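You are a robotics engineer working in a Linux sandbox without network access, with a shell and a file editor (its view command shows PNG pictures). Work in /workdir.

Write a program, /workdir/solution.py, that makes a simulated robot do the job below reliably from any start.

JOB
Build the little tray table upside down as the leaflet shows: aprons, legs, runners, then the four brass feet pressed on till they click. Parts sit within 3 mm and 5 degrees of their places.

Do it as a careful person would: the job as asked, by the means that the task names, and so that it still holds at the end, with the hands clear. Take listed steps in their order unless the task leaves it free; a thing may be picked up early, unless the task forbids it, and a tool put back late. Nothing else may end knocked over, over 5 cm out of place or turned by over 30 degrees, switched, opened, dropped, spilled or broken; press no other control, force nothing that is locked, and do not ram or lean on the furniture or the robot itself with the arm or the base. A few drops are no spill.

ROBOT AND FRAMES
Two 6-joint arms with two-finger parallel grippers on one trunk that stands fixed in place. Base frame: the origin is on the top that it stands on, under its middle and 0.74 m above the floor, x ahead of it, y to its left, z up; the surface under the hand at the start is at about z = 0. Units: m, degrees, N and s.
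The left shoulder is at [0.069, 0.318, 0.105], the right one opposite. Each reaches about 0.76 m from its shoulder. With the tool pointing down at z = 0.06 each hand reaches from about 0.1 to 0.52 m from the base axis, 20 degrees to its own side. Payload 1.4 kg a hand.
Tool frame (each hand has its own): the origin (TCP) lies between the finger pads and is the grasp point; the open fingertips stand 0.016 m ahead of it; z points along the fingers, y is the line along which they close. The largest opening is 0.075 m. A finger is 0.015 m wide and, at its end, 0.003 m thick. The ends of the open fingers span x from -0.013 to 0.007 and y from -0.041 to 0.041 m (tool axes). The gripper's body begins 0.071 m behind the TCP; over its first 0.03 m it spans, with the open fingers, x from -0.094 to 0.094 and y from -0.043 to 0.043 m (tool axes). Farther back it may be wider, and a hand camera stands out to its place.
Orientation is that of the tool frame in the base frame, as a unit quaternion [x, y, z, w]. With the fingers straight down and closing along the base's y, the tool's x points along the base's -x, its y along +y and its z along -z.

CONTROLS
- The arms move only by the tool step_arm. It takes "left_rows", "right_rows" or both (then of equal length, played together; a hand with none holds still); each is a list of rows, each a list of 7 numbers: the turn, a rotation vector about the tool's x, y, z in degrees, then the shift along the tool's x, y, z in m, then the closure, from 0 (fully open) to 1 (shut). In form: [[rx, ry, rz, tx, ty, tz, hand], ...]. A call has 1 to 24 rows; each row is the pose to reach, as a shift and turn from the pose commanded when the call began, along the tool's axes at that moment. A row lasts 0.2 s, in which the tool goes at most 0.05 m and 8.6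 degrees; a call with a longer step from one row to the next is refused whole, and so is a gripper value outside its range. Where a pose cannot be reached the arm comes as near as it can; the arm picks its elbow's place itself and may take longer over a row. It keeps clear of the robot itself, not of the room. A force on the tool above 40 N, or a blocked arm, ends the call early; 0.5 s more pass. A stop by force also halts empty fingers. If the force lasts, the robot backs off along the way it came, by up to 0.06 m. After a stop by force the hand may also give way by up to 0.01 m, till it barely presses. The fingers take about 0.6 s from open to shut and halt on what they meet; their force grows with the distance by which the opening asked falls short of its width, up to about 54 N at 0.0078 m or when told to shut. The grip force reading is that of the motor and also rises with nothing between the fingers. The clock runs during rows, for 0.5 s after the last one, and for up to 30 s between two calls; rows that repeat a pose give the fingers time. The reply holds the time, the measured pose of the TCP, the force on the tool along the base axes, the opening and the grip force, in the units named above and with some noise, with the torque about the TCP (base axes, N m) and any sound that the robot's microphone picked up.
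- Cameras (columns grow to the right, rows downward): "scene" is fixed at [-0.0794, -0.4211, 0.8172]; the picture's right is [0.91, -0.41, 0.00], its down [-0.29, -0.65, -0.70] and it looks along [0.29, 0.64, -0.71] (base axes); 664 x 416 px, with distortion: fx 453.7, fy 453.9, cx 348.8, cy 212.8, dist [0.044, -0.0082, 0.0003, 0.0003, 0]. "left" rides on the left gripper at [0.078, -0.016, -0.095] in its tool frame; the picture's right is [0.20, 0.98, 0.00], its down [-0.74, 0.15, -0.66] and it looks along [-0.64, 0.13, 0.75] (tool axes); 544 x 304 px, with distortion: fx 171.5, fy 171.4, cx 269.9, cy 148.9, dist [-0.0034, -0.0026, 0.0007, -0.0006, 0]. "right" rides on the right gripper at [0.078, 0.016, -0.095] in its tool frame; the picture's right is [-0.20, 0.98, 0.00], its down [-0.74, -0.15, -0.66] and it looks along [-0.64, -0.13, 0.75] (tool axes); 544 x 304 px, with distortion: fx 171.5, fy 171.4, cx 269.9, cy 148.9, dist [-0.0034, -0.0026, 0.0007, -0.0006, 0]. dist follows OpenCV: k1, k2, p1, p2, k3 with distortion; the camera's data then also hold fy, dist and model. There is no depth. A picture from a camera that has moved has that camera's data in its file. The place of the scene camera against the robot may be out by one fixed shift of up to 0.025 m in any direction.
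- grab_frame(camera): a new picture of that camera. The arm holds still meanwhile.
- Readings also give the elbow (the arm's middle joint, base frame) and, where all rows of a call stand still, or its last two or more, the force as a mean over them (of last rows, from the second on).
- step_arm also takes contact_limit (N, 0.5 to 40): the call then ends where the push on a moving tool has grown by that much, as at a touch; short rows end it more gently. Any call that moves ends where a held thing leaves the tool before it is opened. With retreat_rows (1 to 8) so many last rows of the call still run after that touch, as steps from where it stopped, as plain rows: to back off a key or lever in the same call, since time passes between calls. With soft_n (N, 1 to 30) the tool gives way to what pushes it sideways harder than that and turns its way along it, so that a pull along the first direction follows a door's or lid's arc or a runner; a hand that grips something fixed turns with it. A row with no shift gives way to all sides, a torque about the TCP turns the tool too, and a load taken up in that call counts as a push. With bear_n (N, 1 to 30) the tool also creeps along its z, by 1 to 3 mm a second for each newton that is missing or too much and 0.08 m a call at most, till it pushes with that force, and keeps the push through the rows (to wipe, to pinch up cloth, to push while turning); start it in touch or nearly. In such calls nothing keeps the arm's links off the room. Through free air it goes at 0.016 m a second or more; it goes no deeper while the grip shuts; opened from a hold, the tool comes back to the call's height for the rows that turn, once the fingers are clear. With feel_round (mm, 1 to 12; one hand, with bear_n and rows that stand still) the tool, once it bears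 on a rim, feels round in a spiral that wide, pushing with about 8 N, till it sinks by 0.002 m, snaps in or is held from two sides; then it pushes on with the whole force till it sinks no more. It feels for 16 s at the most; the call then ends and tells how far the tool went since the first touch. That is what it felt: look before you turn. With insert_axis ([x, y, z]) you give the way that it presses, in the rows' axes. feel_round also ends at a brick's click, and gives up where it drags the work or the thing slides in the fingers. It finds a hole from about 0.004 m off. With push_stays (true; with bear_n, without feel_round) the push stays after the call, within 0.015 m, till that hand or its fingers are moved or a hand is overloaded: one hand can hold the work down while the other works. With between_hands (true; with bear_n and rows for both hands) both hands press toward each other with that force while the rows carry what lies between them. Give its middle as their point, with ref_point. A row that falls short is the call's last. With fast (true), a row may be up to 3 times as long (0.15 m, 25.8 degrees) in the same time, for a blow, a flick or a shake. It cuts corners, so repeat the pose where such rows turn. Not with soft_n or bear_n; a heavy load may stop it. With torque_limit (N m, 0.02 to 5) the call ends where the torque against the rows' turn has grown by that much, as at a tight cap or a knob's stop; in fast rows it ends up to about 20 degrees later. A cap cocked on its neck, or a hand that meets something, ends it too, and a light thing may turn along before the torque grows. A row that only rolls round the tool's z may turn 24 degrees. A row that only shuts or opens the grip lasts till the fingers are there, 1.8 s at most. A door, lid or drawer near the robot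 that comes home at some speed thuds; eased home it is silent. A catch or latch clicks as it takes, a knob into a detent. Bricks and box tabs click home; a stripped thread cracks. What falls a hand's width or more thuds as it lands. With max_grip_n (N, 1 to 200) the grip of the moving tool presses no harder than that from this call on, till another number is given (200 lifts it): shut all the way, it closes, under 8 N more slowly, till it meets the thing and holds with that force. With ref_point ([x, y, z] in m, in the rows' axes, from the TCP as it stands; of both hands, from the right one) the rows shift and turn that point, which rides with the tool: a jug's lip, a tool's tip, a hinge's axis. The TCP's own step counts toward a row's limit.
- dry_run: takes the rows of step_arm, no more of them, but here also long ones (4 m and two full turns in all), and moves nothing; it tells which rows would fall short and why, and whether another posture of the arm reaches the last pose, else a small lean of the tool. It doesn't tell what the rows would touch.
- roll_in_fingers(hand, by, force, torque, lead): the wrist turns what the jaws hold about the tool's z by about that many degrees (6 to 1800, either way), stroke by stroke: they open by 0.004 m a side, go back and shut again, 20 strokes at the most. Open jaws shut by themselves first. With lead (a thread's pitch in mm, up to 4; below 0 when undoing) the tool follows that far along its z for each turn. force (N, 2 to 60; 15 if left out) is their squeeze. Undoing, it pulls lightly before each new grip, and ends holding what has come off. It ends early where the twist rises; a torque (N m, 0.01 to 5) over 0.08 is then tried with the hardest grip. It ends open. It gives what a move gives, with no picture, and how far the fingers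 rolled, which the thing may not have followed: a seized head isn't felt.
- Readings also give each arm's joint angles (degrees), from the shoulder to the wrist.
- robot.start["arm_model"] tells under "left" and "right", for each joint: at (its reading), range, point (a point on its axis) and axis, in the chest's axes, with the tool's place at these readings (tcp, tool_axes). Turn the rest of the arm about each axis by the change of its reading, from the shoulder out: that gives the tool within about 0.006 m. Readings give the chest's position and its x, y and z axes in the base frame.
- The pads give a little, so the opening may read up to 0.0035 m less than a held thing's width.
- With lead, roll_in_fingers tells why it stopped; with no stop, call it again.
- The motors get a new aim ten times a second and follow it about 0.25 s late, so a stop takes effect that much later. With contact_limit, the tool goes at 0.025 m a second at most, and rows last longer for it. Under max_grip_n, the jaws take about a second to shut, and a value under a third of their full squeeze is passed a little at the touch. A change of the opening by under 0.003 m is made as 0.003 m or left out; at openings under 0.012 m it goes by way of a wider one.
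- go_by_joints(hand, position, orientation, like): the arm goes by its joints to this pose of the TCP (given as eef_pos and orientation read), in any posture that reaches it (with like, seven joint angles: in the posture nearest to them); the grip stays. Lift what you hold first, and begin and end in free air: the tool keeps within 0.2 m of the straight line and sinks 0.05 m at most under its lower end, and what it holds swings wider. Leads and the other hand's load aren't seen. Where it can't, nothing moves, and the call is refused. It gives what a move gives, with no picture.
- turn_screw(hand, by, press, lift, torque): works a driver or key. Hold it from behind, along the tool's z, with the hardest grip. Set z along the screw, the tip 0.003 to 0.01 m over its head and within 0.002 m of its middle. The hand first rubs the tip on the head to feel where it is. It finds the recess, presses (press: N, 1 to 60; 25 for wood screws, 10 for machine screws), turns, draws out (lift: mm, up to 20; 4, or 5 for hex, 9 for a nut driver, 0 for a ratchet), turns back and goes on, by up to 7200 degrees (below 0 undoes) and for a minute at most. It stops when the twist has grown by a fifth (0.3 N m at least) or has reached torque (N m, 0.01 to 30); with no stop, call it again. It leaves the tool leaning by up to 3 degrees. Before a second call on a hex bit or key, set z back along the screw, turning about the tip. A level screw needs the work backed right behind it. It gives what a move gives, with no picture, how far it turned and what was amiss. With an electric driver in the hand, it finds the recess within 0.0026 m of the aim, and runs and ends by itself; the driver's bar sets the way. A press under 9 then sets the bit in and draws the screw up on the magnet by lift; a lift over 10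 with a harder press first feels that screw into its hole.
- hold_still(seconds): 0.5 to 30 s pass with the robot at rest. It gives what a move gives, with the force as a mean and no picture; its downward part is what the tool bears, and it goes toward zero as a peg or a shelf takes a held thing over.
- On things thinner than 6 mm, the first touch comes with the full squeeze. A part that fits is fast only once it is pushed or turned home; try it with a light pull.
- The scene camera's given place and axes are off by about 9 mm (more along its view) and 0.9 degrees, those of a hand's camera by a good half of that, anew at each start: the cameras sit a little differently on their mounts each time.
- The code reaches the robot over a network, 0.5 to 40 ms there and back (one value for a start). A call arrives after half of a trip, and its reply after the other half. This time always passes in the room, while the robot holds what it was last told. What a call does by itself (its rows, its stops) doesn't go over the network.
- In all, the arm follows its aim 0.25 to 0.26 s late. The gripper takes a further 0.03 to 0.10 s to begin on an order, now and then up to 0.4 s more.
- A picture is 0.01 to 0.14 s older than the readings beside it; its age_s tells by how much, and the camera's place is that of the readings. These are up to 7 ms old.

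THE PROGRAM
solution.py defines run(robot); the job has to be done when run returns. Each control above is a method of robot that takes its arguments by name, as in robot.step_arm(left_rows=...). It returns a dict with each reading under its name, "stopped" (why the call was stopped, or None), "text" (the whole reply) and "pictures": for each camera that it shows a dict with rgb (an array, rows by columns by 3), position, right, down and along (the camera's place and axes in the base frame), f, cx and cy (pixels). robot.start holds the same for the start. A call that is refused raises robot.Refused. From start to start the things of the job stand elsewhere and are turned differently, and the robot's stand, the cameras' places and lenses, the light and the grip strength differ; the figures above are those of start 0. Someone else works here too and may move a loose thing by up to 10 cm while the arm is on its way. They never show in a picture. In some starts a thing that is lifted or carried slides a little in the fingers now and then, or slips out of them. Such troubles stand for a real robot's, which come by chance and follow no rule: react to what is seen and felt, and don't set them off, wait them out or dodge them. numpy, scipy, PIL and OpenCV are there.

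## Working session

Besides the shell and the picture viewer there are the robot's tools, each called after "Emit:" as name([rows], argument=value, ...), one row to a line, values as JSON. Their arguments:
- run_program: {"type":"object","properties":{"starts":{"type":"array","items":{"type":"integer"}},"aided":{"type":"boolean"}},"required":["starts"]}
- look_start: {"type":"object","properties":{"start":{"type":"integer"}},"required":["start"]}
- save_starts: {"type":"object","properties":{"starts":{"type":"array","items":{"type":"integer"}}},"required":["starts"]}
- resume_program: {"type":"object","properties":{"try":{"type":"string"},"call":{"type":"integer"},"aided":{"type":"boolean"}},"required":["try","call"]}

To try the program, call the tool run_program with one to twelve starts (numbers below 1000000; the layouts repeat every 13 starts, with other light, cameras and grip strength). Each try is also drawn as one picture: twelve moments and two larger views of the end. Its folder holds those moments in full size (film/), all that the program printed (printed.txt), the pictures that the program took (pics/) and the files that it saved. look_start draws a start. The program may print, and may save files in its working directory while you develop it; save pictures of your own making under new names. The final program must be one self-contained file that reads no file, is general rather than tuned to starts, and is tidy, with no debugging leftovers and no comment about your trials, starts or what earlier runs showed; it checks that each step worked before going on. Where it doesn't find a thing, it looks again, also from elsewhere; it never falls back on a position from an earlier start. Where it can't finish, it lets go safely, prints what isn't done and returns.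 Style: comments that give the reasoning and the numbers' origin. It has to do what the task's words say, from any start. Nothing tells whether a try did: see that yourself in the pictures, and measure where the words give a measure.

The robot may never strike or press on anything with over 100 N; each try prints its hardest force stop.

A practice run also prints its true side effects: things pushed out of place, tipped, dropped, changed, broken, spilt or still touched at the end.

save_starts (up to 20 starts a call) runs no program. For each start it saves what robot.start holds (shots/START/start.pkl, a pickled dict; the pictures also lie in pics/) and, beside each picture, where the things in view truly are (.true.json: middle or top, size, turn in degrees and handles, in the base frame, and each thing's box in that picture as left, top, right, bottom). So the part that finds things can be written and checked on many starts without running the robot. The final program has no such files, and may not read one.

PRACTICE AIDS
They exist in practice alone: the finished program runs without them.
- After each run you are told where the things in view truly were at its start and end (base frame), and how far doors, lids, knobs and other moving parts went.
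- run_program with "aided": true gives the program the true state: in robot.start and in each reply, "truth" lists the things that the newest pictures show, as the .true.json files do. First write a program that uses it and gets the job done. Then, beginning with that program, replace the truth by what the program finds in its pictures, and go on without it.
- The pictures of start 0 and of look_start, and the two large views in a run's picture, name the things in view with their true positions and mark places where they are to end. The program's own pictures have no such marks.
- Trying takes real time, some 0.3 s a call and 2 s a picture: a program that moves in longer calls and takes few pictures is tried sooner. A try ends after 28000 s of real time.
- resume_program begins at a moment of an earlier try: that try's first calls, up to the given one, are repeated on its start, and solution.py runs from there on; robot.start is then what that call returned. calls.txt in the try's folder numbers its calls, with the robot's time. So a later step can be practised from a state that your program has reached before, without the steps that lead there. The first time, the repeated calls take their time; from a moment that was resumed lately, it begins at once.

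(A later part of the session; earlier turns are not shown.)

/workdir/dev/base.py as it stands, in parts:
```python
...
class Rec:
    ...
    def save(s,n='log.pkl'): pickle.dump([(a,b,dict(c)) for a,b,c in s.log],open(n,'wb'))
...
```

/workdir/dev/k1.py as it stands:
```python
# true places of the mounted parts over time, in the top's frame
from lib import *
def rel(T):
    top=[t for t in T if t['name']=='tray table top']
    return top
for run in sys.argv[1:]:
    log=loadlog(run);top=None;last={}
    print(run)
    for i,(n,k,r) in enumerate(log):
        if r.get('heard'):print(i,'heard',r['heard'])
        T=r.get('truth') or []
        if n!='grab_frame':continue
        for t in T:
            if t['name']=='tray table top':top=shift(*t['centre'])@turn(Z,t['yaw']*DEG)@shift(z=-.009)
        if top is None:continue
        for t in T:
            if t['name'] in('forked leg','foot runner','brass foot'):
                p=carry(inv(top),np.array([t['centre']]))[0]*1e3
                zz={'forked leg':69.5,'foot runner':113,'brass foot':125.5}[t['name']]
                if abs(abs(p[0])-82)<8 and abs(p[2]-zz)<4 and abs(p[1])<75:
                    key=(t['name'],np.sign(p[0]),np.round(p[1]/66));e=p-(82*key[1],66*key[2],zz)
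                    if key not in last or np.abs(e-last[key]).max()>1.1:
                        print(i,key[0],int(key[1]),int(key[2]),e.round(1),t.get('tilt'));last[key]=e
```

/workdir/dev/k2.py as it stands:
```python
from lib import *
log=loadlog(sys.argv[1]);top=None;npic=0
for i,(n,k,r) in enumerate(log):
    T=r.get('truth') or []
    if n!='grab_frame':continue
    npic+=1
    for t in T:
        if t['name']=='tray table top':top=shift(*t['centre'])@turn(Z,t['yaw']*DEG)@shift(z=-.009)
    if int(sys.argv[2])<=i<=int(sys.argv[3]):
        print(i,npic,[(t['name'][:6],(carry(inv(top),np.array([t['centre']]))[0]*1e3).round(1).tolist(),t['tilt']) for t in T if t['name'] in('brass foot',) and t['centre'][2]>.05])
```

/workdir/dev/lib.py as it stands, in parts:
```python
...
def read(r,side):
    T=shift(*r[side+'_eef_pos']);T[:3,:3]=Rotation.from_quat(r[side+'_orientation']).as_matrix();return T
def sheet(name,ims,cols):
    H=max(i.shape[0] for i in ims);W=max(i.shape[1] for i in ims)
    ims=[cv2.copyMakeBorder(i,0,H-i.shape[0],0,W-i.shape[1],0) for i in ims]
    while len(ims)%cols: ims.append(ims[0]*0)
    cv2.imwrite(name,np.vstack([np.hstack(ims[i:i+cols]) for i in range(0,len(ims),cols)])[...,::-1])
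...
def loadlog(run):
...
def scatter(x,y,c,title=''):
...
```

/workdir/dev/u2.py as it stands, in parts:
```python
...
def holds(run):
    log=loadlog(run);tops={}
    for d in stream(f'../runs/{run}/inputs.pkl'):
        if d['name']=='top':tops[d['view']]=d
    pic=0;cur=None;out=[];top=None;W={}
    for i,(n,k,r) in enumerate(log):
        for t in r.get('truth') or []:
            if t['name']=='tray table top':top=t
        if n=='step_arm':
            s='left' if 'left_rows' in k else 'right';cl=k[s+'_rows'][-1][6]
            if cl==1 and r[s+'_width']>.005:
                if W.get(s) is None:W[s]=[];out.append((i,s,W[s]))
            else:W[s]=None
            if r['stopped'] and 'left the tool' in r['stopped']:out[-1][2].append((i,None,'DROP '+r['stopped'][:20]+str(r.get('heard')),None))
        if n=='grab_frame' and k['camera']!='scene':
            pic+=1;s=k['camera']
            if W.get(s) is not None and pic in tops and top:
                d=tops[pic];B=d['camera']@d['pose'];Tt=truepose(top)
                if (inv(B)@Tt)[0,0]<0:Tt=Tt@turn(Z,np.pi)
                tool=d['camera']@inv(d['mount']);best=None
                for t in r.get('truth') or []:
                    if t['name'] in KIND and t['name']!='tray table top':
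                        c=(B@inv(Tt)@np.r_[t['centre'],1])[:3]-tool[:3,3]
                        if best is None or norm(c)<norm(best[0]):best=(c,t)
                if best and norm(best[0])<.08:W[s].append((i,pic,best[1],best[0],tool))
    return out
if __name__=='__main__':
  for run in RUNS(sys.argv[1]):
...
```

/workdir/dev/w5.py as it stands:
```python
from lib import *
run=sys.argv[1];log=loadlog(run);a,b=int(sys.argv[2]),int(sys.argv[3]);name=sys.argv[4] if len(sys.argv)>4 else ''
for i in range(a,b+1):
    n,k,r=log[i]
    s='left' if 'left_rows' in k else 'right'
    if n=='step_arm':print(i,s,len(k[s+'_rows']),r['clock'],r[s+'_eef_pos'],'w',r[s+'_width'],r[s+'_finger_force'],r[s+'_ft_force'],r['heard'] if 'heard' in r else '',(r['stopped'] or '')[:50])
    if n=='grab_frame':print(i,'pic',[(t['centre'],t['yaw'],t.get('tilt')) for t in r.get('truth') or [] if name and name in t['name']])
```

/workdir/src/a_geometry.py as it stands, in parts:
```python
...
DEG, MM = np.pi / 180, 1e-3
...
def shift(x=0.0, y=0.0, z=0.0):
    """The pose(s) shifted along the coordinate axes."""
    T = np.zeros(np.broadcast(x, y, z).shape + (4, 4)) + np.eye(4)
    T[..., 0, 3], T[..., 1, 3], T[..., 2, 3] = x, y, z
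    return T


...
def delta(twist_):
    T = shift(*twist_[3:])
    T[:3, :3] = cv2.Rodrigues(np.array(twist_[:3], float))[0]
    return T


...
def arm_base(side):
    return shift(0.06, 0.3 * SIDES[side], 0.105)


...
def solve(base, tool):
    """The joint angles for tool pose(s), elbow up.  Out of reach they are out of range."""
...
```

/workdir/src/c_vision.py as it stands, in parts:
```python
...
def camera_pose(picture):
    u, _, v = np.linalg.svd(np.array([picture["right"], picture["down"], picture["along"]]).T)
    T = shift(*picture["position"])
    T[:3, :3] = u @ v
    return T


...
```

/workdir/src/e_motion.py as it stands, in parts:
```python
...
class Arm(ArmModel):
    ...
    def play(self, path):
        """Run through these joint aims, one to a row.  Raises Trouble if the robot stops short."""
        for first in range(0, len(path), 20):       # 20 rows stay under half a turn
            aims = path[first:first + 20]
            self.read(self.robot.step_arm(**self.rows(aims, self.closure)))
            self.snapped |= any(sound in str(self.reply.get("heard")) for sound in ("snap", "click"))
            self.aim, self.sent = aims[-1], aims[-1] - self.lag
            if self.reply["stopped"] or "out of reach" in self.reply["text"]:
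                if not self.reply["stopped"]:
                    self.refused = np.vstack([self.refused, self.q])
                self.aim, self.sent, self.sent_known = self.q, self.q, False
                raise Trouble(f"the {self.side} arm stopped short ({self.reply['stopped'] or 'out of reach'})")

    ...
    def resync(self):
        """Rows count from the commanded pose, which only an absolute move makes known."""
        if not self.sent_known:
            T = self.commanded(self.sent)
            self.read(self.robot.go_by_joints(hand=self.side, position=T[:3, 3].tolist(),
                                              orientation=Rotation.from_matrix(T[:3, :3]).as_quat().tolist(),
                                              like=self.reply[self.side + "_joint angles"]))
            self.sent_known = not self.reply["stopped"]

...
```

View /workdir/pics/a.png

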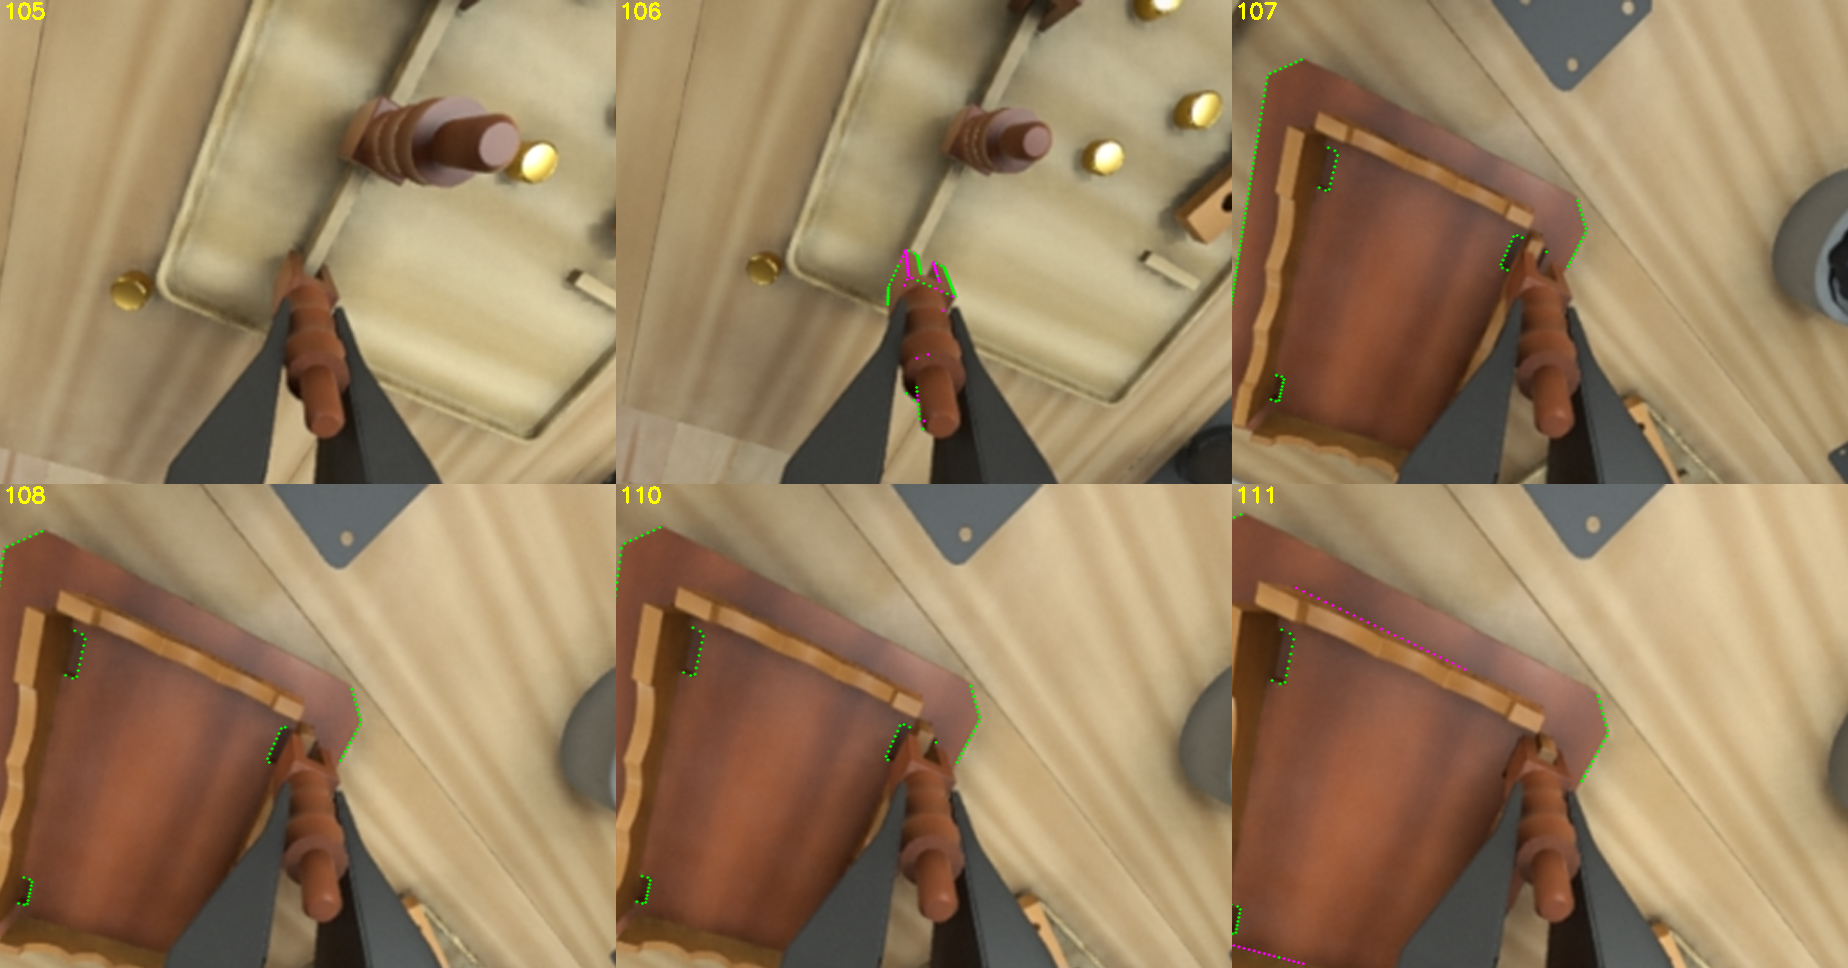

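```bash
cd /workdir/dev && cat > u3.py <<'E'
# commanded against reached joints
from lib import *
def cmds(run):
    log=loadlog(run);C={}
    for i,(n,k,r) in enumerate(log):
        if n=='go_by_joints':
            T=shift(*k['position']);T[:3,:3]=Rotation.from_quat(k['orientation']).as_matrix();C[k['hand']]=T
        if n=='step_arm':
            s='left' if 'left_rows' in k else 'right'
            if s in C and C[s] is not None:
                rows=np.array(k[s+'_rows']);Ts=np.array([C[s]@delta(x[:6]*np.repeat([DEG,1],3)) for x in rows]);C[s]=Ts[-1]
                if r['stopped'] or 'out of reach' in r['text']:C[s]=None;continue
                yield i,s,solve(arm_base(s),Ts),solve(arm_base(s),read(r,s)),Ts[-1],read(r,s),r
if __name__=='__main__':
  for i,s,Q,q,T,R,r in cmds(sys.argv[1]):
    if int(sys.argv[2])<=i<=int(sys.argv[3]):print(i,s,len(Q),(Q[-1]/DEG).round(1),((q-Q[-1])/DEG).round(2),((R[:3,3]-T[:3,3])*1e3).round(1),r[s+'_ft_force'])
E
python u3.py 015_start30 270 345
```

```text
270 right 7 [ 43.1 -13.9 123.6  76.1  -0.1  26.5] [ 0.11 -0.    0.15  0.   -0.34  0.27] [ 0.2 -1.  -0.4] [0.0, 1.9, -1.1]
272 right 20 [-80.5  -5.6  83.1  79.7  -0.    1.9] [ 0.05 -0.07  0.08  0.09 -0.18  0.17] [-0.5  0.6 -0.2] [0.4, 1.2, -2.7]
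273 right 2 [-90.  -5.  80.  80.  -0.  -0.] [-0.13 -0.29  0.38 -0.25  0.13  0.44] [-0.6  0.5 -0.3] [0.1, 3.0, -3.8]
274 left 1 [90. -5. 80. 80.  0.  0.] [ 0.27  0.03  0.44 -0.12 -0.18 -0.56] [-1.2 -0.3 -2.2] [-0.4, 0.2, -0.2]
275 left 15 [  7.8  16.9  78.8  82.1 -13.9  48.5] [-0.1  -0.99  1.15 -0.63  0.1  -0.23] [-2.6 -0.5  0.3] [-2.6, -0.5, -1.2]
277 left 7 [  6.9   2.8  97.7  73.4 -15.2  96. ] [-0.04  0.1   0.26  0.31 -0.04 -0.59] [-2.5 -0.7 -1.9] [4.3, 1.6, 0.9]
278 left 19 [  6.9   3.3 108.2  62.5 -15.2  96. ] [-0.19 -0.15  0.79 -0.23 -0.18 -0.06] [-2.8 -1.8 -2.7] [0.5, -0.2, -0.1]
280 left 17 [  6.9   4.7 113.7  55.7 -15.   96. ] [-0.36 -0.28  0.65 -0.07  0.05  0.27] [-3.  -2.2 -1.7] [1.4, -0.1, 0.4]
282 left 14 [  6.9   4.7 113.5  55.7 -15.   96. ] [-0.24 -0.3   0.85 -0.21 -0.23  0.11] [-3.4 -2.3 -2.1] [-1.1, -0.1, 0.4]
284 left 1 [  6.9   4.8 113.4  55.6 -15.   95.9] [-0.39 -0.33  0.91 -0.16 -0.09  0.18] [-4.  -2.8 -2.5] [-0.1, 0.0, 0.5]
286 left 5 [  6.8   3.  106.3  64.7 -14.9  96. ] [-0.04 -0.08  1.03 -0.2  -0.13 -0.02] [-3.7 -1.  -4.3] [-1.8, 0.7, -1.4]
288 left 20 [-55.5  28.6  58.8  80.3 -16.1  96.9] [-0.32 -0.61  1.28 -1.05 -0.35 -0.36] [-3.4 -1.  -0.6] [-3.2, 4.8, -2.7]
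289 left 3 [-66.9  38.2  51.9  82.2 -15.9 102.1] [-0.39 -1.03  1.59 -0.93 -0.37  0.26] [-4.6  0.5  1.3] [-0.7, 3.1, -2.6]
291 left 16 [-67.   37.   59.   76.3 -15.8 102.1] [-0.58 -0.4   0.57 -0.3  -0.08  0.5 ] [-5.1 -0.6  0.6] [-0.7, 1.1, 0.1]
293 left 14 [-66.8  37.2  58.7  76.6 -15.8 101.9] [-0.57 -0.16  0.14  0.07 -0.07  0.18] [-5.  -0.5  0.6] [-0.9, 0.6, -0.8]
295 left 14 [-66.7  37.2  58.5  76.7 -15.8 101.9] [-0.59 -0.33  0.53 -0.25 -0.08  0.32] [-5.2 -0.5  0.2] [-1.2, 1.8, -1.3]
297 left 13 [-66.7  37.   60.7  74.7 -15.8 101.9] [-0.62 -0.26  0.86 -0.65 -0.07  0.48] [-5.2 -1.  -1.7] [-0.5, -0.5, -0.2]
298 left 17 [-66.8  36.8  68.1  67.5 -15.8 102. ] [-0.61 -1.17 -0.23  0.7  -0.49  0.37] [-6.6 -0.2 10.6] [0.4, -1.1, 3.2]
300 left 15 [-66.8  36.8  65.   70.7 -15.8 101.9] [-0.59 -0.21  0.27 -0.17  0.04  0.42] [-4.6 -1.   0.4] [1.0, -0.3, 0.5]
302 left 14 [-66.7  36.7  65.   70.7 -15.8 101.9] [-0.63 -0.07  0.29 -0.15 -0.03  0.4 ] [-5.2 -1.  -0.7] [0.4, -1.6, 0.2]
304 left 14 [-66.2  36.2  66.4  69.3 -17.8 101.5] [-0.6  -0.11  0.15 -0.14 -0.07  0.16] [-5.  -1.2  0.2] [-0.4, 1.4, 0.1]
306 left 13 [-66.1  36.3  68.2  67.5 -17.8 101.6] [-0.6  -0.9   0.72 -0.33 -0.43  0.49] [-6.2 -0.4  4.3] [-0.8, 1.8, -0.4]
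308 left 15 [-66.2  34.9  68.7  67.5 -17.5 104.9] [-0.54 -0.32  0.67 -0.32 -0.19  0.37] [-5.2 -0.1 -0.4] [-0.3, 0.6, -1.0]
310 left 14 [-66.2  34.9  68.6  67.5 -17.5 104.9] [-0.58 -0.06  0.01  0.37 -0.08  0.2 ] [-5.3  0.1  0.3] [-0.4, 2.0, -0.8]
312 left 14 [-66.2  34.9  68.7  67.5 -17.5 104.9] [-0.58 -0.17  0.31  0.1  -0.1   0.08] [-5.5  0.2 -0.2] [-0.8, 1.3, -1.3]
314 left 13 [-66.1  35.   70.4  65.7 -17.5 105. ] [-0.69 -0.99  0.8  -0.3  -0.26  0.3 ] [-6.9  0.1  4.3] [-0.4, 0.5, 0.5]
316 left 16 [-65.8  37.6  64.2  71.2 -18.   98.2] [-0.54 -0.18  0.61 -0.34 -0.44  1.2 ] [-5.3 -1.3 -0.7] [-0.5, 0.7, -0.8]
318 left 14 [-65.8  37.6  64.2  71.2 -17.9  98. ] [-0.63  0.17 -0.02  0.13 -0.27  1.15] [-5.5 -1.7 -0.8] [-0.8, 0.6, -0.4]
320 left 14 [-65.8  37.6  64.2  71.2 -17.8  97.9] [-0.64 -0.29  0.79 -0.57 -0.36  1.31] [-5.8 -1.6 -0.7] [0.3, 0.5, -0.7]
322 left 13 [-65.8  37.6  66.   69.5 -17.8  97.9] [-0.6  -0.85  0.66 -0.25 -0.28  0.45] [-6.  -0.3  4. ] [-1.2, 2.5, -0.1]
324 left 15 [-66.1  36.5  66.   69.8 -17.7 100.4] [-0.65 -0.35  0.78 -0.47  0.05  0.4 ] [-5.4 -0.4 -1. ] [-0.8, 1.7, -0.6]
326 left 14 [-66.   36.5  66.   69.8 -17.7 100.4] [-0.59 -0.28  1.01 -0.72 -0.06  0.46] [-5.1 -0.5 -2.4] [0.3, 0.6, -0.5]
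328 left 13 [-66.   36.5  67.7  68.  -17.7 100.4] [-0.69 -0.93  0.88 -0.41 -0.31  0.65] [-6.8 -0.3  3.6] [-1.6, 2.3, 0.0]
330 left 15 [-65.7  35.1  68.2  68.2 -17.6 103.4] [-0.66 -0.12  0.21  0.13 -0.19  0.11] [-6.3 -0.3  0.1] [-0.5, 0.6, 0.6]
332 left 14 [-65.7  35.1  68.2  68.1 -17.6 103.4] [-0.68 -0.3   0.48 -0.03 -0.2   0.31] [-6.5 -0.1  0.2] [0.0, -0.7, 1.2]
334 left 14 [-65.6  35.1  68.2  68.1 -17.6 103.4] [-0.59 -0.07  0.44 -0.04 -0.45  0.07] [-6.5 -0.1 -1. ] [0.0, -1.3, -0.4]
336 left 13 [-65.7  35.2  69.9  66.3 -17.5 103.5] [-0.62 -0.99  0.89 -0.44 -0.29  0.35] [-6.3 -0.   3.9] [1.4, -3.0, 1.0]
338 left 15 [-65.6  37.5  64.2  71.5 -17.9  97.2] [-0.55 -0.16  0.63 -0.5  -0.23  1.11] [-4.7 -1.6 -1.2] [0.2, -0.5, -0.2]
340 left 14 [-65.7  37.5  64.2  71.5 -17.9  97.1] [-0.54 -0.23  0.68 -0.57 -0.13  1.21] [-4.3 -1.6 -1. ] [-0.3, -0.2, 0.3]
342 left 14 [-65.8  37.5  64.2  71.5 -17.9  97.1] [-0.47 -0.04  0.34 -0.27 -0.11  1.12] [-3.7 -1.5 -1. ] [0.0, -0.5, 0.4]
344 left 13 [-65.8  37.5  66.   69.7 -17.9  97.1] [-0.52 -0.64  0.48 -0.27 -0.35  0.35] [-5.2 -0.8  3.3] [-2.4, 5.1, -1.3]
```

```bash
cd /workdir/dev && cat > u4.py <<'E'
from u3 import *
ims=[];D=[]
for ri,run in enumerate(RUNS('015')):
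    for i,s,Q,q,T,R,r in cmds(run):
        if len(Q)>=13 and np.abs(Q[-1]-Q[-3]).max()<.5*DEG and (Q[-2]-Q[-1])[0]*(Q[-3]-Q[-1])[0]<0 and abs((Q[-4]-Q[-1])[0])>.15*DEG and abs(r[s+'_ft_force'][2])<2.5:
            D.append([ri,s=='left',i,*Q[-1]/DEG,*(q-Q[-1])/DEG])
D=np.array(D);np.save('lag.npy',D);print(len(D))
for j in range(6):
    ims.append(scatter(D[:,3+j],D[:,9+j].clip(-1.5,1.5),(D[:,0]*2+D[:,1])%7,'joint %d'%j))
sheet('../pics/a.png',ims,3)
for ri in range(12):
  for s in (0,1):
    d=D[(D[:,0]==ri)&(D[:,1]==s)]
    if len(d)>8:print(RUNS('015')[ri],s,len(d),d[:,9:].mean(0).round(2),d[:,9:].std(0).round(2))
E
python u4.py
```

```text
669
015_start26 1 77 [ 0.05 -0.    0.12 -0.01  0.01 -0.04] [0.1  0.15 0.23 0.2  0.09 0.12]
015_start27 0 12 [-0.01  0.03 -0.04  0.06  0.01 -0.03] [0.05 0.1  0.19 0.1  0.1  0.13]
015_start27 1 69 [-0.02 -0.04  0.    0.06  0.05  0.06] [0.09 0.18 0.19 0.2  0.14 0.12]
015_start28 0 39 [ 0.04  0.08 -0.11  0.12 -0.02 -0.05] [0.08 0.15 0.3  0.22 0.09 0.13]
015_start28 1 23 [-0.02  0.08  0.03  0.05 -0.07  0.08] [0.07 0.14 0.3  0.21 0.13 0.28]
015_start29 1 61 [-0.14  0.05  0.04  0.02  0.04  0.13] [0.11 0.2  0.23 0.17 0.11 0.13]
015_start30 0 50 [-0.02  0.04  0.06  0.05  0.01  0.03] [0.08 0.14 0.25 0.19 0.11 0.12]
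015_start30 1 67 [-0.58 -0.1   0.23  0.02 -0.12  0.39] [0.12 0.21 0.4  0.29 0.15 0.52]
015_start31 0 12 [-0.05  0.07  0.03  0.07  0.03  0.05] [0.1  0.14 0.18 0.16 0.08 0.11]
015_start31 1 31 [-0.19 -0.29  0.34  0.16 -0.15  0.06] [0.2  0.15 0.28 0.21 0.1  0.27]
015_start32 0 53 [ 0.05 -0.06 -0.14  0.18 -0.04  0.01] [0.1  0.19 0.22 0.21 0.13 0.1 ]
015_start33 0 14 [-0.04  0.07  0.14 -0.11 -0.08  0.  ] [0.05 0.13 0.2  0.19 0.07 0.1 ]
015_start34 1 38 [-0.    0.08 -0.06  0.08  0.02 -0.01] [0.08 0.16 0.24 0.16 0.1  0.14]
015_start36 0 17 [-0.02  0.05  0.09 -0.06 -0.02  0.01] [0.06 0.14 0.21 0.14 0.06 0.1 ]
015_start36 1 31 [-0.02 -0.04  0.16 -0.03  0.03  0.01] [0.08 0.13 0.24 0.18 0.16 0.14]
015_start37 1 54 [-0.06  0.12 -0.03  0.05  0.04  0.08] [0.08 0.16 0.22 0.15 0.11 0.13]
015_start38 1 16 [-0.04  0.   -0.05  0.09  0.04  0.02] [0.08 0.19 0.27 0.2  0.09 0.13]
```

View /workdir/pics/a.png

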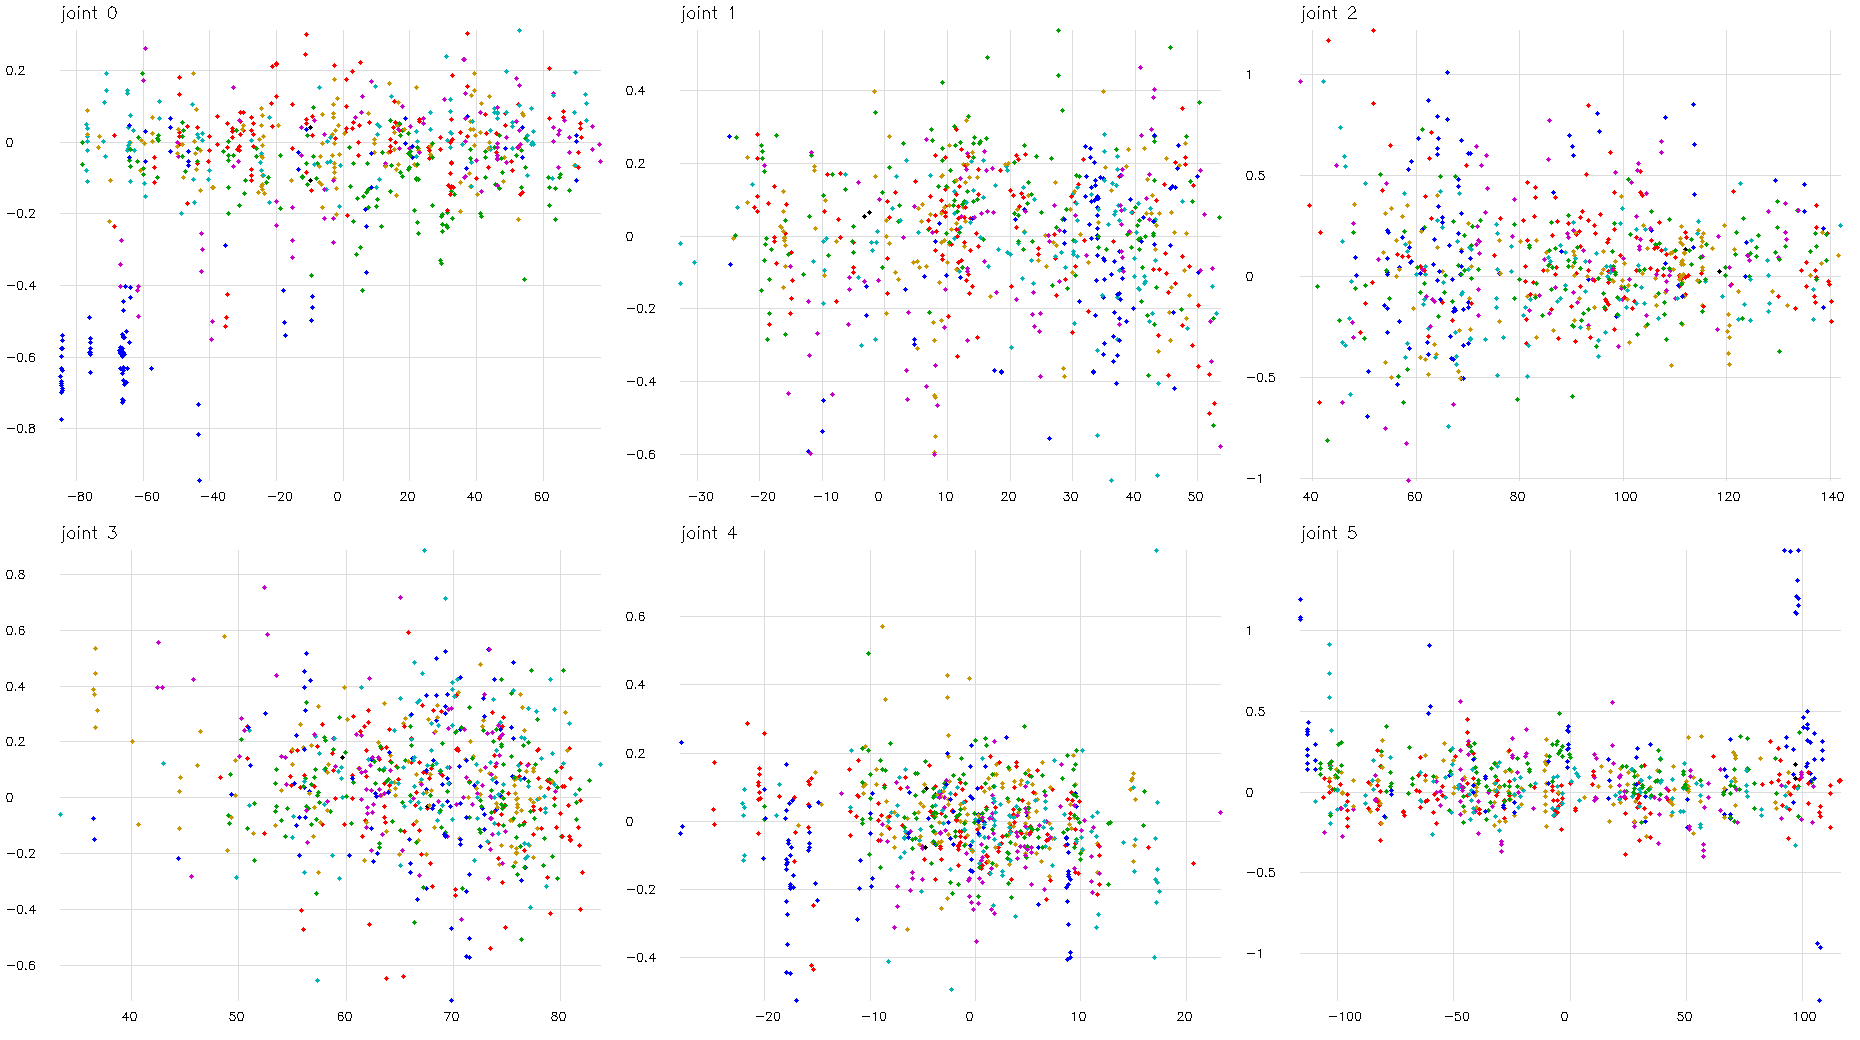

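```bash
cd /workdir/dev && python u3.py 015_start30 60 175 | grep left | awk 'NR%4==0' | cut -c1-130; ./L 015_start30 820 905 | cut -c1-120 | grep -v "seen\|peg"| head -50; python k2.py 015_start30 826 900 | cut -c1-200 | head -20; python k1.py 015_start30 | tail -20
```

```text
66 left 20 [ 64.6  38.1  39.9  84.    8.  -85. ] [-0.27 -0.13  0.24  0.08 -0.02  0.35] [ 1.7 -1.9 -0.4] [-0.2, 1.2, 0.9]
101 left 7 [ 12.7 -21.9 108.8  82.   -8.   30. ] [-0.01 -0.31  0.44  0.44  0.01 -0.44] [-3.7 -0.5 -1.2] [-0.6, 0.4, -1.0]
109 left 13 [-26.6  -0.2  92.   72.9  -8.   30. ] [-0.55 -0.55  0.71 -0.22 -0.08  0.18] [-3.7 -1.7 -0.6] [-1.2, 0.1, -0.3]
117 left 8 [90. -5. 80. 80.  0.  0.] [-0.36  0.43  0.25 -0.17  0.45 -0.57] [-0.   1.3 -3. ] [-0.6, 1.0, -2.8]
142 left 20 [-17.3  37.5  41.7  84.    8.  -85. ] [-0.44 -0.92  1.95 -0.73 -0.48  0.5 ] [-3.8 -4.1 -2.5] [-1.2, 0.3, -1.0]
149 left 20 [52.3 37.9 40.7 84.  -4.5 47.6] [-0.36 -0.37  1.48 -0.48  0.18 -0.4 ] [ 0.2 -3.2 -4. ] [-2.8, -5.1, -2.2]
 820 1560.2 check foot 41 0.53 True 0.52 411.0
 822 1564.6 at part [1.62 0.13 0.42]
 824 1568.0 at part [-0.4388  0.2353 -0.3786]
 828 1570.6 MOVE foot right held [297.5  153.74  36.48] [ 82. -66. 119.] True 0.99 [-31.29   0.02 177.17   5.72   0.   -
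 833 1582.1 lowered [ 0.08  0.19 -0.12 -0.44 -0.78  4.95]
 834 1584.6 lowered [ 0.32 -0.55  0.27  1.51 -0.38 -1.81]
 835 1584.6 SLID [ 0.   -2.    0.   -0.86  0.    2.35]
 835 1584.6 down [ 0.3   1.45  0.13  0.69  0.35 -4.6 ] -4.32
 836 1586.3 press 10 [-0.04  1.72  0.1  -3.89 -0.25 -5.93] [1.0, -0.7, 8.2] False
 839 1593.8 lowered [-0.21  0.15  0.33 -0.42 -1.2   3.5 ]
 840 1596.3 lowered [ 0.02  0.03  0.27 -0.65  0.14 -3.08]
 841 1596.3 down [ 0.01  0.01  0.28 -0.79  0.63 -3.47] -3.47
 842 1598.0 press 10 [-0.4   1.11  0.26 -3.63 -0.99 -6.05] [-1.3, -0.3, 7.1] False
 845 1605.5 lowered [-0.1   0.13  0.28 -0.48 -1.07  3.9 ]
 846 1608.0 lowered [ 0.07 -0.07  0.18  0.54 -0.33 -3.29]
 847 1608.0 down [ 0.12 -0.06  0.16  0.2   0.2  -3.75] -3.72
 848 1609.6 press 10 [-0.32  1.03  0.11 -3.95 -0.68 -6.02] [0.9, 0.1, 8.9] False
 851 1617.2 lowered [ 0.12  0.14  0.17 -0.92 -1.11  3.68]
 852 1619.7 lowered [ 0.13 -0.09  0.1   0.17 -0.3  -3.96]
 853 1619.7 down [ 0.06 -0.08  0.19 -0.32  0.3  -4.18] -4.16
 854 1621.3 press 10 [-0.68  1.03 -0.03 -2.87 -1.11 -6.03] [-0.7, -0.3, 7.3] False
 857 1628.9 lowered [ 0.03  0.    0.21 -0.86 -0.32  4.34]
 858 1631.4 lowered [-0.06 -0.05  0.09  0.51 -0.62 -4.13]
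 859 1631.4 down [ 0.01 -0.05  0.15 -0.11  0.19 -4.19] -4.18
 860 1633.1 press 10 [-0.67  1.01  0.06 -2.74 -0.92 -5.94] [-0.6, -1.4, 6.6] False
 863 1640.7 lowered [ 0.15  0.01  0.55 -0.15 -1.    4.24]
 864 1643.2 lowered [-0.06  0.19 -0.04  0.86 -0.47 -2.96]
 865 1643.2 down [-0.    0.19  0.01  0.14  0.18 -3.14] -3.11
 866 1645.1 press 10 [-0.28  1.11  0.06 -2.74 -0.75 -5.8 ] [1.4, 0.9, 9.7] False
 869 1652.7 lowered [-0.    0.09  0.35 -0.42 -1.12  3.98]
 870 1655.2 lowered [ 0.06 -0.15 -0.02  0.3  -0.43 -3.66]
 871 1655.2 down [ 0.13 -0.1   0.   -0.02  0.08 -3.49] -3.46
 872 1656.8 press 10 [-0.63  1.19  0.13 -3.86 -1.25 -5.86] [-2.1, -0.8, 6.9] False
 875 1664.5 lowered [-0.04 -0.02  0.15  0.7  -1.35  4.01]
 876 1667.0 lowered [ 0.13  0.07  0.17  0.46 -1.13 -3.32]
 877 1667.0 down [ 0.21  0.01  0.13 -0.03  0.03 -3.62] -3.59
 878 1668.6 press 10 [-0.41  1.15 -0.1  -2.79 -1.62 -6.05] [0.0, 0.6, 8.9] False
 881 1676.2 lowered [ 0.01 -0.01  0.21  0.23 -1.52  4.32]
 882 1678.8 lowered [ 0.82 -1.32  0.    4.36  0.27  3.42]
 883 1678.8 down [ 0.85 -1.33 -0.05  4.33  0.67  3.24] 3.58
 884 1680.4 press 10 [ 0.36 -0.39 -0.01  1.37 -1.55  1.5 ] [-1.4, 0.7, 11.0] False
 885 1681.9 press 14 [ 0.05 -0.16  0.19 -1.22 -0.71  1.23] [0.3, 0.0, 13.5] False
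 886 1683.4 press 18 [-0.21 -0.08 -0.12  0.14 -1.27  0.41] [-0.8, -0.7, 18.0] False
 887 1685.0 press 22 [-0.2361  0.0043 -0.2791  0.1891 -0.1667 -0.3169] [-1.5, -0.6, 22.0] False
 888 1686.5 press 26 [-0.91  1.71 -0.58 -4.41 -0.54 -7.91] [-0.3, -2.2, 22.9] False
 891 1692.5 SLID [ 0.   -1.    0.   -1.88  0.    4.64]
 894 1699.2 lowered [ 0.03 -0.07  0.29 -0.78 -1.1   4.41]
 895 1701.7 lowered [ 0.07 -0.49 -0.02  1.92 -0.53 -1.69]
 896 1701.7 down [ 0.09 -0.51  0.05  1.89 -0.01 -1.74] -1.64
 897 1703.3 press 10 [-0.34  0.36  0.1  -0.74 -1.51 -3.36] [0.6, 0.3, 8.6] False
826 315 [('brass ', [81.9, -66.1, 126.0], 0), ('brass ', [-82.3, -65.9, 126.0], 0)]
828 316 [('brass ', [81.9, -66.1, 126.0], 0), ('brass ', [-82.3, -65.9, 126.0], 0)]
830 317 [('brass ', [-83.7, 63.5, 161.0], 0), ('brass ', [81.9, -66.1, 126.0], 0), ('brass ', [-82.3, -65.9, 126.0], 0)]
832 318 [('brass ', [-80.4, 67.8, 140.0], 0), ('brass ', [81.9, -66.1, 126.0], 0), ('brass ', [-82.3, -65.9, 126.0], 0)]
835 319 [('brass ', [-81.4, 68.1, 127.0], 1), ('brass ', [81.9, -66.1, 126.0], 0), ('brass ', [-82.3, -65.9, 126.0], 0)]
838 320 [('brass ', [-81.4, 68.1, 143.0], 2), ('brass ', [81.9, -66.1, 126.0], 0), ('brass ', [-82.3, -65.9, 126.0], 0)]
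841 321 [('brass ', [-81.7, 67.1, 128.0], 2), ('brass ', [81.9, -66.1, 126.0], 0), ('brass ', [-82.3, -65.9, 126.0], 0)]
844 322 [('brass ', [-79.5, 67.5, 143.0], 2), ('brass ', [81.9, -66.1, 126.0], 0), ('brass ', [-82.3, -65.9, 126.0], 0)]
847 323 [('brass ', [-81.7, 67.1, 128.0], 2), ('brass ', [81.9, -66.1, 126.0], 0), ('brass ', [-82.3, -65.9, 126.0], 0)]
850 324 [('brass ', [-82.4, 68.3, 143.0], 2), ('brass ', [81.9, -66.1, 126.0], 0), ('brass ', [-82.3, -65.9, 126.0], 0)]
853 325 [('brass ', [-81.7, 67.1, 127.0], 2), ('brass ', [81.9, -66.1, 126.0], 0), ('brass ', [-82.3, -65.9, 126.0], 0)]
856 326 [('brass ', [-81.0, 65.9, 143.0], 2), ('brass ', [81.9, -66.1, 126.0], 0), ('brass ', [-82.3, -65.9, 126.0], 0)]
859 327 [('brass ', [-81.7, 67.1, 127.0], 2), ('brass ', [81.9, -66.1, 126.0], 0), ('brass ', [-82.3, -65.9, 126.0], 0)]
862 328 [('brass ', [-80.2, 68.8, 143.0], 2), ('brass ', [81.9, -66.1, 126.0], 0), ('brass ', [-82.3, -65.9, 126.0], 0)]
865 329 [('brass ', [-81.7, 67.1, 128.0], 2), ('brass ', [81.9, -66.1, 126.0], 0), ('brass ', [-82.3, -65.9, 126.0], 0)]
868 330 [('brass ', [-83.9, 66.7, 143.0], 2), ('brass ', [81.9, -66.1, 126.0], 0), ('brass ', [-82.3, -65.9, 126.0], 0)]
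871 331 [('brass ', [-81.7, 67.1, 128.0], 2), ('brass ', [81.9, -66.1, 126.0], 0), ('brass ', [-82.3, -65.9, 126.0], 0)]
874 332 [('brass ', [-79.7, 66.6, 143.0], 2), ('brass ', [81.9, -66.1, 126.0], 0), ('brass ', [-82.3, -65.9, 126.0], 0)]
877 333 [('brass ', [-81.7, 67.1, 128.0], 2), ('brass ', [81.9, -66.1, 126.0], 0), ('brass ', [-82.3, -65.9, 126.0], 0)]
880 334 [('brass ', [-82.1, 69.3, 144.0], 2), ('brass ', [81.9, -66.1, 126.0], 0), ('brass ', [-82.3, -65.9, 126.0], 0)]
807 heard snap
817 foot runner 1 0 [ 0.  -0.6  0. ] 0
817 brass foot 1 -1 [-0.1 -0.1  0.5] 0
835 brass foot -1 1 [0.6 2.1 1.5] 1
874 forked leg -1 1 [1.3 0.8 0.5] 1
880 forked leg -1 1 [0.1 0.1 0.5] 0
883 foot runner -1 0 [-0.7  1.9  0. ] 0
883 forked leg -1 1 [-0.6  1.4  0.5] 1
883 forked leg -1 -1 [-0.1  1.1  0.5] 1
883 brass foot -1 -1 [-0.1  1.1  0.5] 1
891 forked leg -1 -1 [ 0.1 -2.1  2.5] 3
891 brass foot -1 -1 [ 0.2 -5.2  3.5] 3
893 foot runner -1 0 [-0.   0.6  0. ] 0
893 forked leg -1 1 [0.1 0.1 0.5] 0
893 forked leg -1 -1 [-1.3  0.4  0.5] 0
893 brass foot -1 -1 [-1.3  0.4  0.5] 0
896 foot runner -1 0 [-0.7  1.9  0. ] 0
896 forked leg -1 1 [-0.6  1.4  0.5] 1
908 forked leg 1 1 [-2.3 -5.6  1.5] 6
908 forked leg 1 -1 [-1.  -7.2  0.5] 7
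```

```bash
cd /workdir/dev && ./L 015_start31 | grep -E "MOVE|SETB|found runner" | cut -c1-140 | tail -22; ./L 015_start33 215 345 | cut -c1-130; python w5.py 015_start33 222 262 short | cut -c1-200
```

```text
 261  507.7 MOVE short apron left held [ 262.72 -164.21   40.74] [108.   0.  11.] True 0.89 [ -23.58   -0.05 -178.34   -4.62    0.07  -28.37
 277  534.5 MOVE leg left  [371.98 341.48   4.6 ] [ 82. -66.  11.] True 0.05 [  0.    5.    0.   -0.    0.  -73.5]
 292  559.1 MOVE leg left held [369.53 341.31  42.39] [ 82. -66.  11.] True 0.04 [  0.36   5.04  -0.09   0.95   0.1  -73.41]
 309  591.5 MOVE leg left  [372.85 411.2    3.7 ] [-82.  66.  11.] True 0.2 [  0.    0.    0.   -0.    0.  -73.5]
 321  609.9 MOVE leg left held [369.35 411.1   41.81] [-82.  66.  11.] True 0.11 [  0.32  -0.08  -0.03  -0.15   0.17 -72.51]
 338  643.1 MOVE leg left  [372.52 481.62   4.21] [82. 66. 11.] True 0.3 [  0.    0.  180.   -0.    0.  -73.5]
 352  665.7 MOVE leg left held [372.57 482.13  45.19] [82. 66. 11.] True 0.14 [   0.08    0.45 -179.76   -0.15    0.04  -74.09]
 367  693.4 MOVE leg left  [372.1  551.87   4.48] [-82. -66.  11.] True 0.59 [ 15.69   0.   179.32  -0.     0.   -73.5 ]
 379  712.0 MOVE leg left held [372.25 550.96  44.26] [-82. -66.  11.] True 0.06 [ -15.38    0.15 -179.17    0.07    0.11  -73.34]
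 396  744.1 MOVE runner left  [219.25 423.82   9.99] [ 82.   0. 107.] True 2.02 [  0.    -5.     0.    17.39   0.   -18.46]
 408  763.2 MOVE runner left held [217.15 423.64  47.27] [ 82.   0. 107.] True 0.19 [  0.05  -5.03   0.3   17.69  -0.15 -18.65]
 422  787.5 SETBACK no runner can be brought to its place
 494  925.7 found runner [168.94 -29.8    8.52] 0.69 0.72 83.43 True
 494  925.7 SETBACK no runner can be brought to its place
 564 1065.5 found runner [168.67 -29.6    7.77] 0.63 0.73 81.85 True
 564 1065.5 SETBACK no runner can be brought to its place
 634 1206.3 found runner [169.55 -29.59   7.94] 0.63 0.7 70.95 True
 634 1206.3 SETBACK no runner can be brought to its place
 705 1347.6 found runner [169.25 -29.86   7.94] 0.65 0.59 59.78 True
 705 1347.6 SETBACK no runner can be brought to its place
 776 1492.4 found runner [168.71 -29.67   7.97] 0.73 0.71 83.75 True
 776 1492.4 SETBACK no runner can be brought to its place
 215  440.1 down [-0.3341 -0.4849 -0.1538  0.5082 -0.6345  0.6304] 1.5
 220  446.1 check long apron 116 0.63 True 0.76 2949.0
 220  446.1 released [-0.5471 -0.014  -0.1421  0.2681 -0.2127 -0.1422] True
 220  446.1 MOVE short apron right  [ 320.06 -164.01    4.49] [-108.    0.   11.] True 0.76 [  0.     5.     0.    -1.39   0.   -2
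 223  449.4 check short apron 166 0.57 True 0.75 2094.0
 226  455.3 check short apron 118 0.44 True 0.7 1610.0
 228  459.4 at part [-0.5082  0.3006 -0.2803]
 232  462.0 SLID [ 0.   -1.    0.   -0.18  0.    1.99]
 232  462.0 MOVE short apron right held [ 319.75 -163.73   39.95] [-108.    0.   11.] True 0.53 [ -0.     6.2    0.    -1.48   0. 
 236  470.0 seen 0 [-0.16 -0.01 -0.21  0.48 -1.07  7.49]
 238  473.6 seen 0 [-0.19 -0.08  0.06 -0.46  0.35 10.02]
 239  477.0 lowered [ 0.    0.1   0.12 -0.39  0.47  2.32]
 240  479.3 lowered [ 0.55 -0.26 -0.01  0.76  0.63 -0.17]
 241  479.3 down [ 0.47 -0.19 -0.05  0.78  0.04 -0.21] 0.02
 246  485.2 check short apron 111 0.61 True 0.54 2011.0
 246  485.2 released [ 0.28 -0.35 -0.    1.07  0.1  -1.11] True
 246  485.2 MOVE short apron left  [456.36  -5.84  -0.9 ] [108.   0.  11.] True 2.5 [ 31.26   0.   177.27  -5.47  -0.   -28.59]
 252  499.9 check short apron 181 0.55 True 0.85 2806.0
 255  505.8 check short apron 148 0.43 True 0.88 2414.0
 257  510.0 at part [-3.48 -2.32  0.65]
 259  513.6 at part [-1.58 -1.51 -2.19]
 261  516.0 SETBACK the fingers missed a short apron
 303  576.7 found basket [ 318. -446.    0.] 1.0 0.66 306.99 True
 303  576.7 found leaflet [540.71 103.53   1.  ] 0.61 0.57 204.0 True
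 333  650.5 found runner [ 187.01 -211.64   12.41] 0.65 0.86 101.0 True
 333  650.5 found runner [207.65 489.88  12.1 ] 0.62 0.85 85.42 True
 333  650.5 found leg [370.49 422.16   4.53] 0.64 0.65 54.87 True
 333  650.5 found leg [367.33 491.98   4.99] 0.66 0.64 46.03 True
 333  650.5 found leg [364.09 562.22   4.8 ] 0.65 0.66 42.74 True
 333  650.5 found leg [373.71 351.94   4.56] 0.58 0.59 41.88 True
 333  650.5 found foot [317.58 453.5    4.09] 0.78 0.33 13.5 True
 333  650.5 found foot [439.59 266.63  -0.39] 0.78 0.32 10.75 True
 333  650.5 found foot [474.95 442.72  -0.81] 0.66 0.23 7.05 True
 333  650.5 found foot [451.89 538.25  -1.1 ] 0.7 0.11 2.73 True
 333  650.5 stock cpu 32 [('to', 'N'), ('lo', 'T'), ('sh', 'T'), ('lo', 'T'), ('ba', 'N'), ('le', 'N'), ('ru', 'N'), ('ru', 'N'), 
 333  650.5 SETBACK no short apron is in sight
222 right 8 449.4 [0.3211, -0.1576, 0.0908] w 0.0163 0.0 [1.8, 1.6, 0.6]  
223 pic [([0.452, -0.008, 0.016], -80.0, 0), ([0.315, -0.165, 0.021], -90.0, 0)]
224 right 7 451.5 [0.3138, -0.1656, 0.0831] w 0.0163 0.0 [2.7, 0.5, 0.6]  
225 right 16 455.3 [0.314, -0.1658, 0.0658] w 0.0163 0.0 [-0.9, -0.1, 0.1]  
226 pic [([0.452, -0.008, 0.016], -80.0, 0), ([0.315, -0.165, 0.021], -90.0, 0)]
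227 right 17 459.4 [0.3144, -0.1638, 0.0344] w 0.0163 0.1 [0.6, 0.6, -0.2]  
228 pic [([0.452, -0.008, 0.016], -80.0, 0), ([0.315, -0.165, 0.021], -90.0, 0)]
229 right 1 460.4 [0.3143, -0.1638, 0.0344] w 0.0072 59.1 [-1.7, -0.5, -0.5]  
230 pic [([0.452, -0.008, 0.016], -80.0, 0), ([0.314, -0.165, 0.021], -90.0, 2)]
231 right 5 462.0 [0.3154, -0.1644, 0.0714] w 0.0072 59.3 [0.2, 0.3, -0.5]  
232 pic [([0.452, -0.008, 0.016], -80.0, 0), ([0.315, -0.165, 0.056], -90.0, 1)]
233 right 15 465.9 [0.2953, 0.0159, 0.0763] w 0.0072 59.1 [-4.7, -4.5, -2.2]  
234 pic [([0.452, -0.008, 0.016], -80.0, 0), ([0.294, 0.014, 0.062], -177.0, 0)]
235 right 16 470.0 [0.3007, 0.0144, 0.0497] w 0.0072 58.4 [-0.5, -1.5, 0.0]  
236 pic [([0.452, -0.008, 0.016], -80.0, 0), ([0.299, 0.013, 0.035], -178.0, 0)]
237 right 14 473.6 [0.2999, 0.0158, 0.0523] w 0.0072 58.9 [0.4, -0.2, -0.7]  
238 pic [([0.452, -0.008, 0.016], -80.0, 0), ([0.298, 0.014, 0.037], -177.0, 0)]
239 right 13 477.0 [0.2998, 0.0159, 0.0446] w 0.0072 59.2 [0.0, 0.4, -0.1]  
240 right 9 479.3 [0.3008, 0.0159, 0.0421] w 0.0072 59.0 [-1.0, 0.0, 0.9]  
241 pic [([0.452, -0.008, 0.016], -80.0, 0), ([0.299, 0.013, 0.027], -177.0, 1)]
242 right 2 480.4 [0.3009, 0.0156, 0.0429] w 0.0072 58.7 [0.0, 0.9, 0.7]  
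243 right 1 481.7 [0.3008, 0.0156, 0.0429] w 0.0163 0.0 [0.4, -0.3, -0.2]  
244 right 4 483.1 [0.3011, 0.0151, 0.0716] w 0.0163 0.0 [-1.3, -1.1, -1.3]  
245 right 7 485.2 [0.3048, 0.0188, 0.1023] w 0.0163 0.1 [-3.0, -3.1, -2.4]  
246 pic [([0.452, -0.008, 0.016], -80.0, 0), ([0.299, 0.014, 0.027], -178.0, 0)]
247 right 20 490.0 [0.2452, -0.556, 0.2257] w 0.0163 0.1 [1.4, -1.2, 1.3]  
248 right 7 492.0 [0.0587, -0.5799, 0.2514] w 0.0163 0.1 [1.2, -1.9, 1.5]  
249 left 1 492.9 [0.059, 0.5778, 0.2543] w 0.0163 0.1 [0.1, -0.8, 0.5]  
250 left 20 497.5 [0.4825, 0.2833, 0.1412] w 0.0163 0.1 [-3.0, 1.5, -1.2]  
251 left 8 499.9 [0.4311, 0.0129, 0.0807] w 0.0163 0.0 [-6.2, 3.7, -2.7]  
252 pic [([0.452, -0.008, 0.016], -80.0, 0), ([0.299, 0.014, 0.027], -178.0, 0)]
253 left 7 502.1 [0.4498, 0.0011, 0.0742] w 0.0163 0.1 [-1.2, 0.4, -0.7]  
254 left 16 505.8 [0.4498, -0.0004, 0.0543] w 0.0163 0.1 [3.0, -2.0, 0.6]  
255 pic [([0.452, -0.008, 0.016], -80.0, 0), ([0.299, 0.014, 0.027], -178.0, 0)]
256 left 17 510.0 [0.4517, 0.0016, 0.0248] w 0.0163 0.0 [-0.5, 1.6, 0.7]  
257 pic [([0.455, -0.007, 0.004], -80.0, 90), ([0.299, 0.014, 0.027], -178.0, 0)]
258 left 14 513.6 [0.4538, 0.0028, 0.0218] w 0.0163 0.1 [-3.7, 2.4, -0.2]  
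259 pic [([0.455, -0.007, 0.004], -80.0, 90), ([0.299, 0.014, 0.027], -178.0, 0)]
260 left 1 515.0 [0.4538, 0.0014, 0.0248] w 0.0 41.4 [-1.2, 0.9, -0.1]  
261 left 1 516.0 [0.4537, 0.0015, 0.0248] w 0.016 0.0 [-0.7, -0.6, -0.7]  
262 left 7 517.9 [0.4524, 0.001, 0.0743] w 0.016 0.1 [3.6, -1.7, 1.4]  
```

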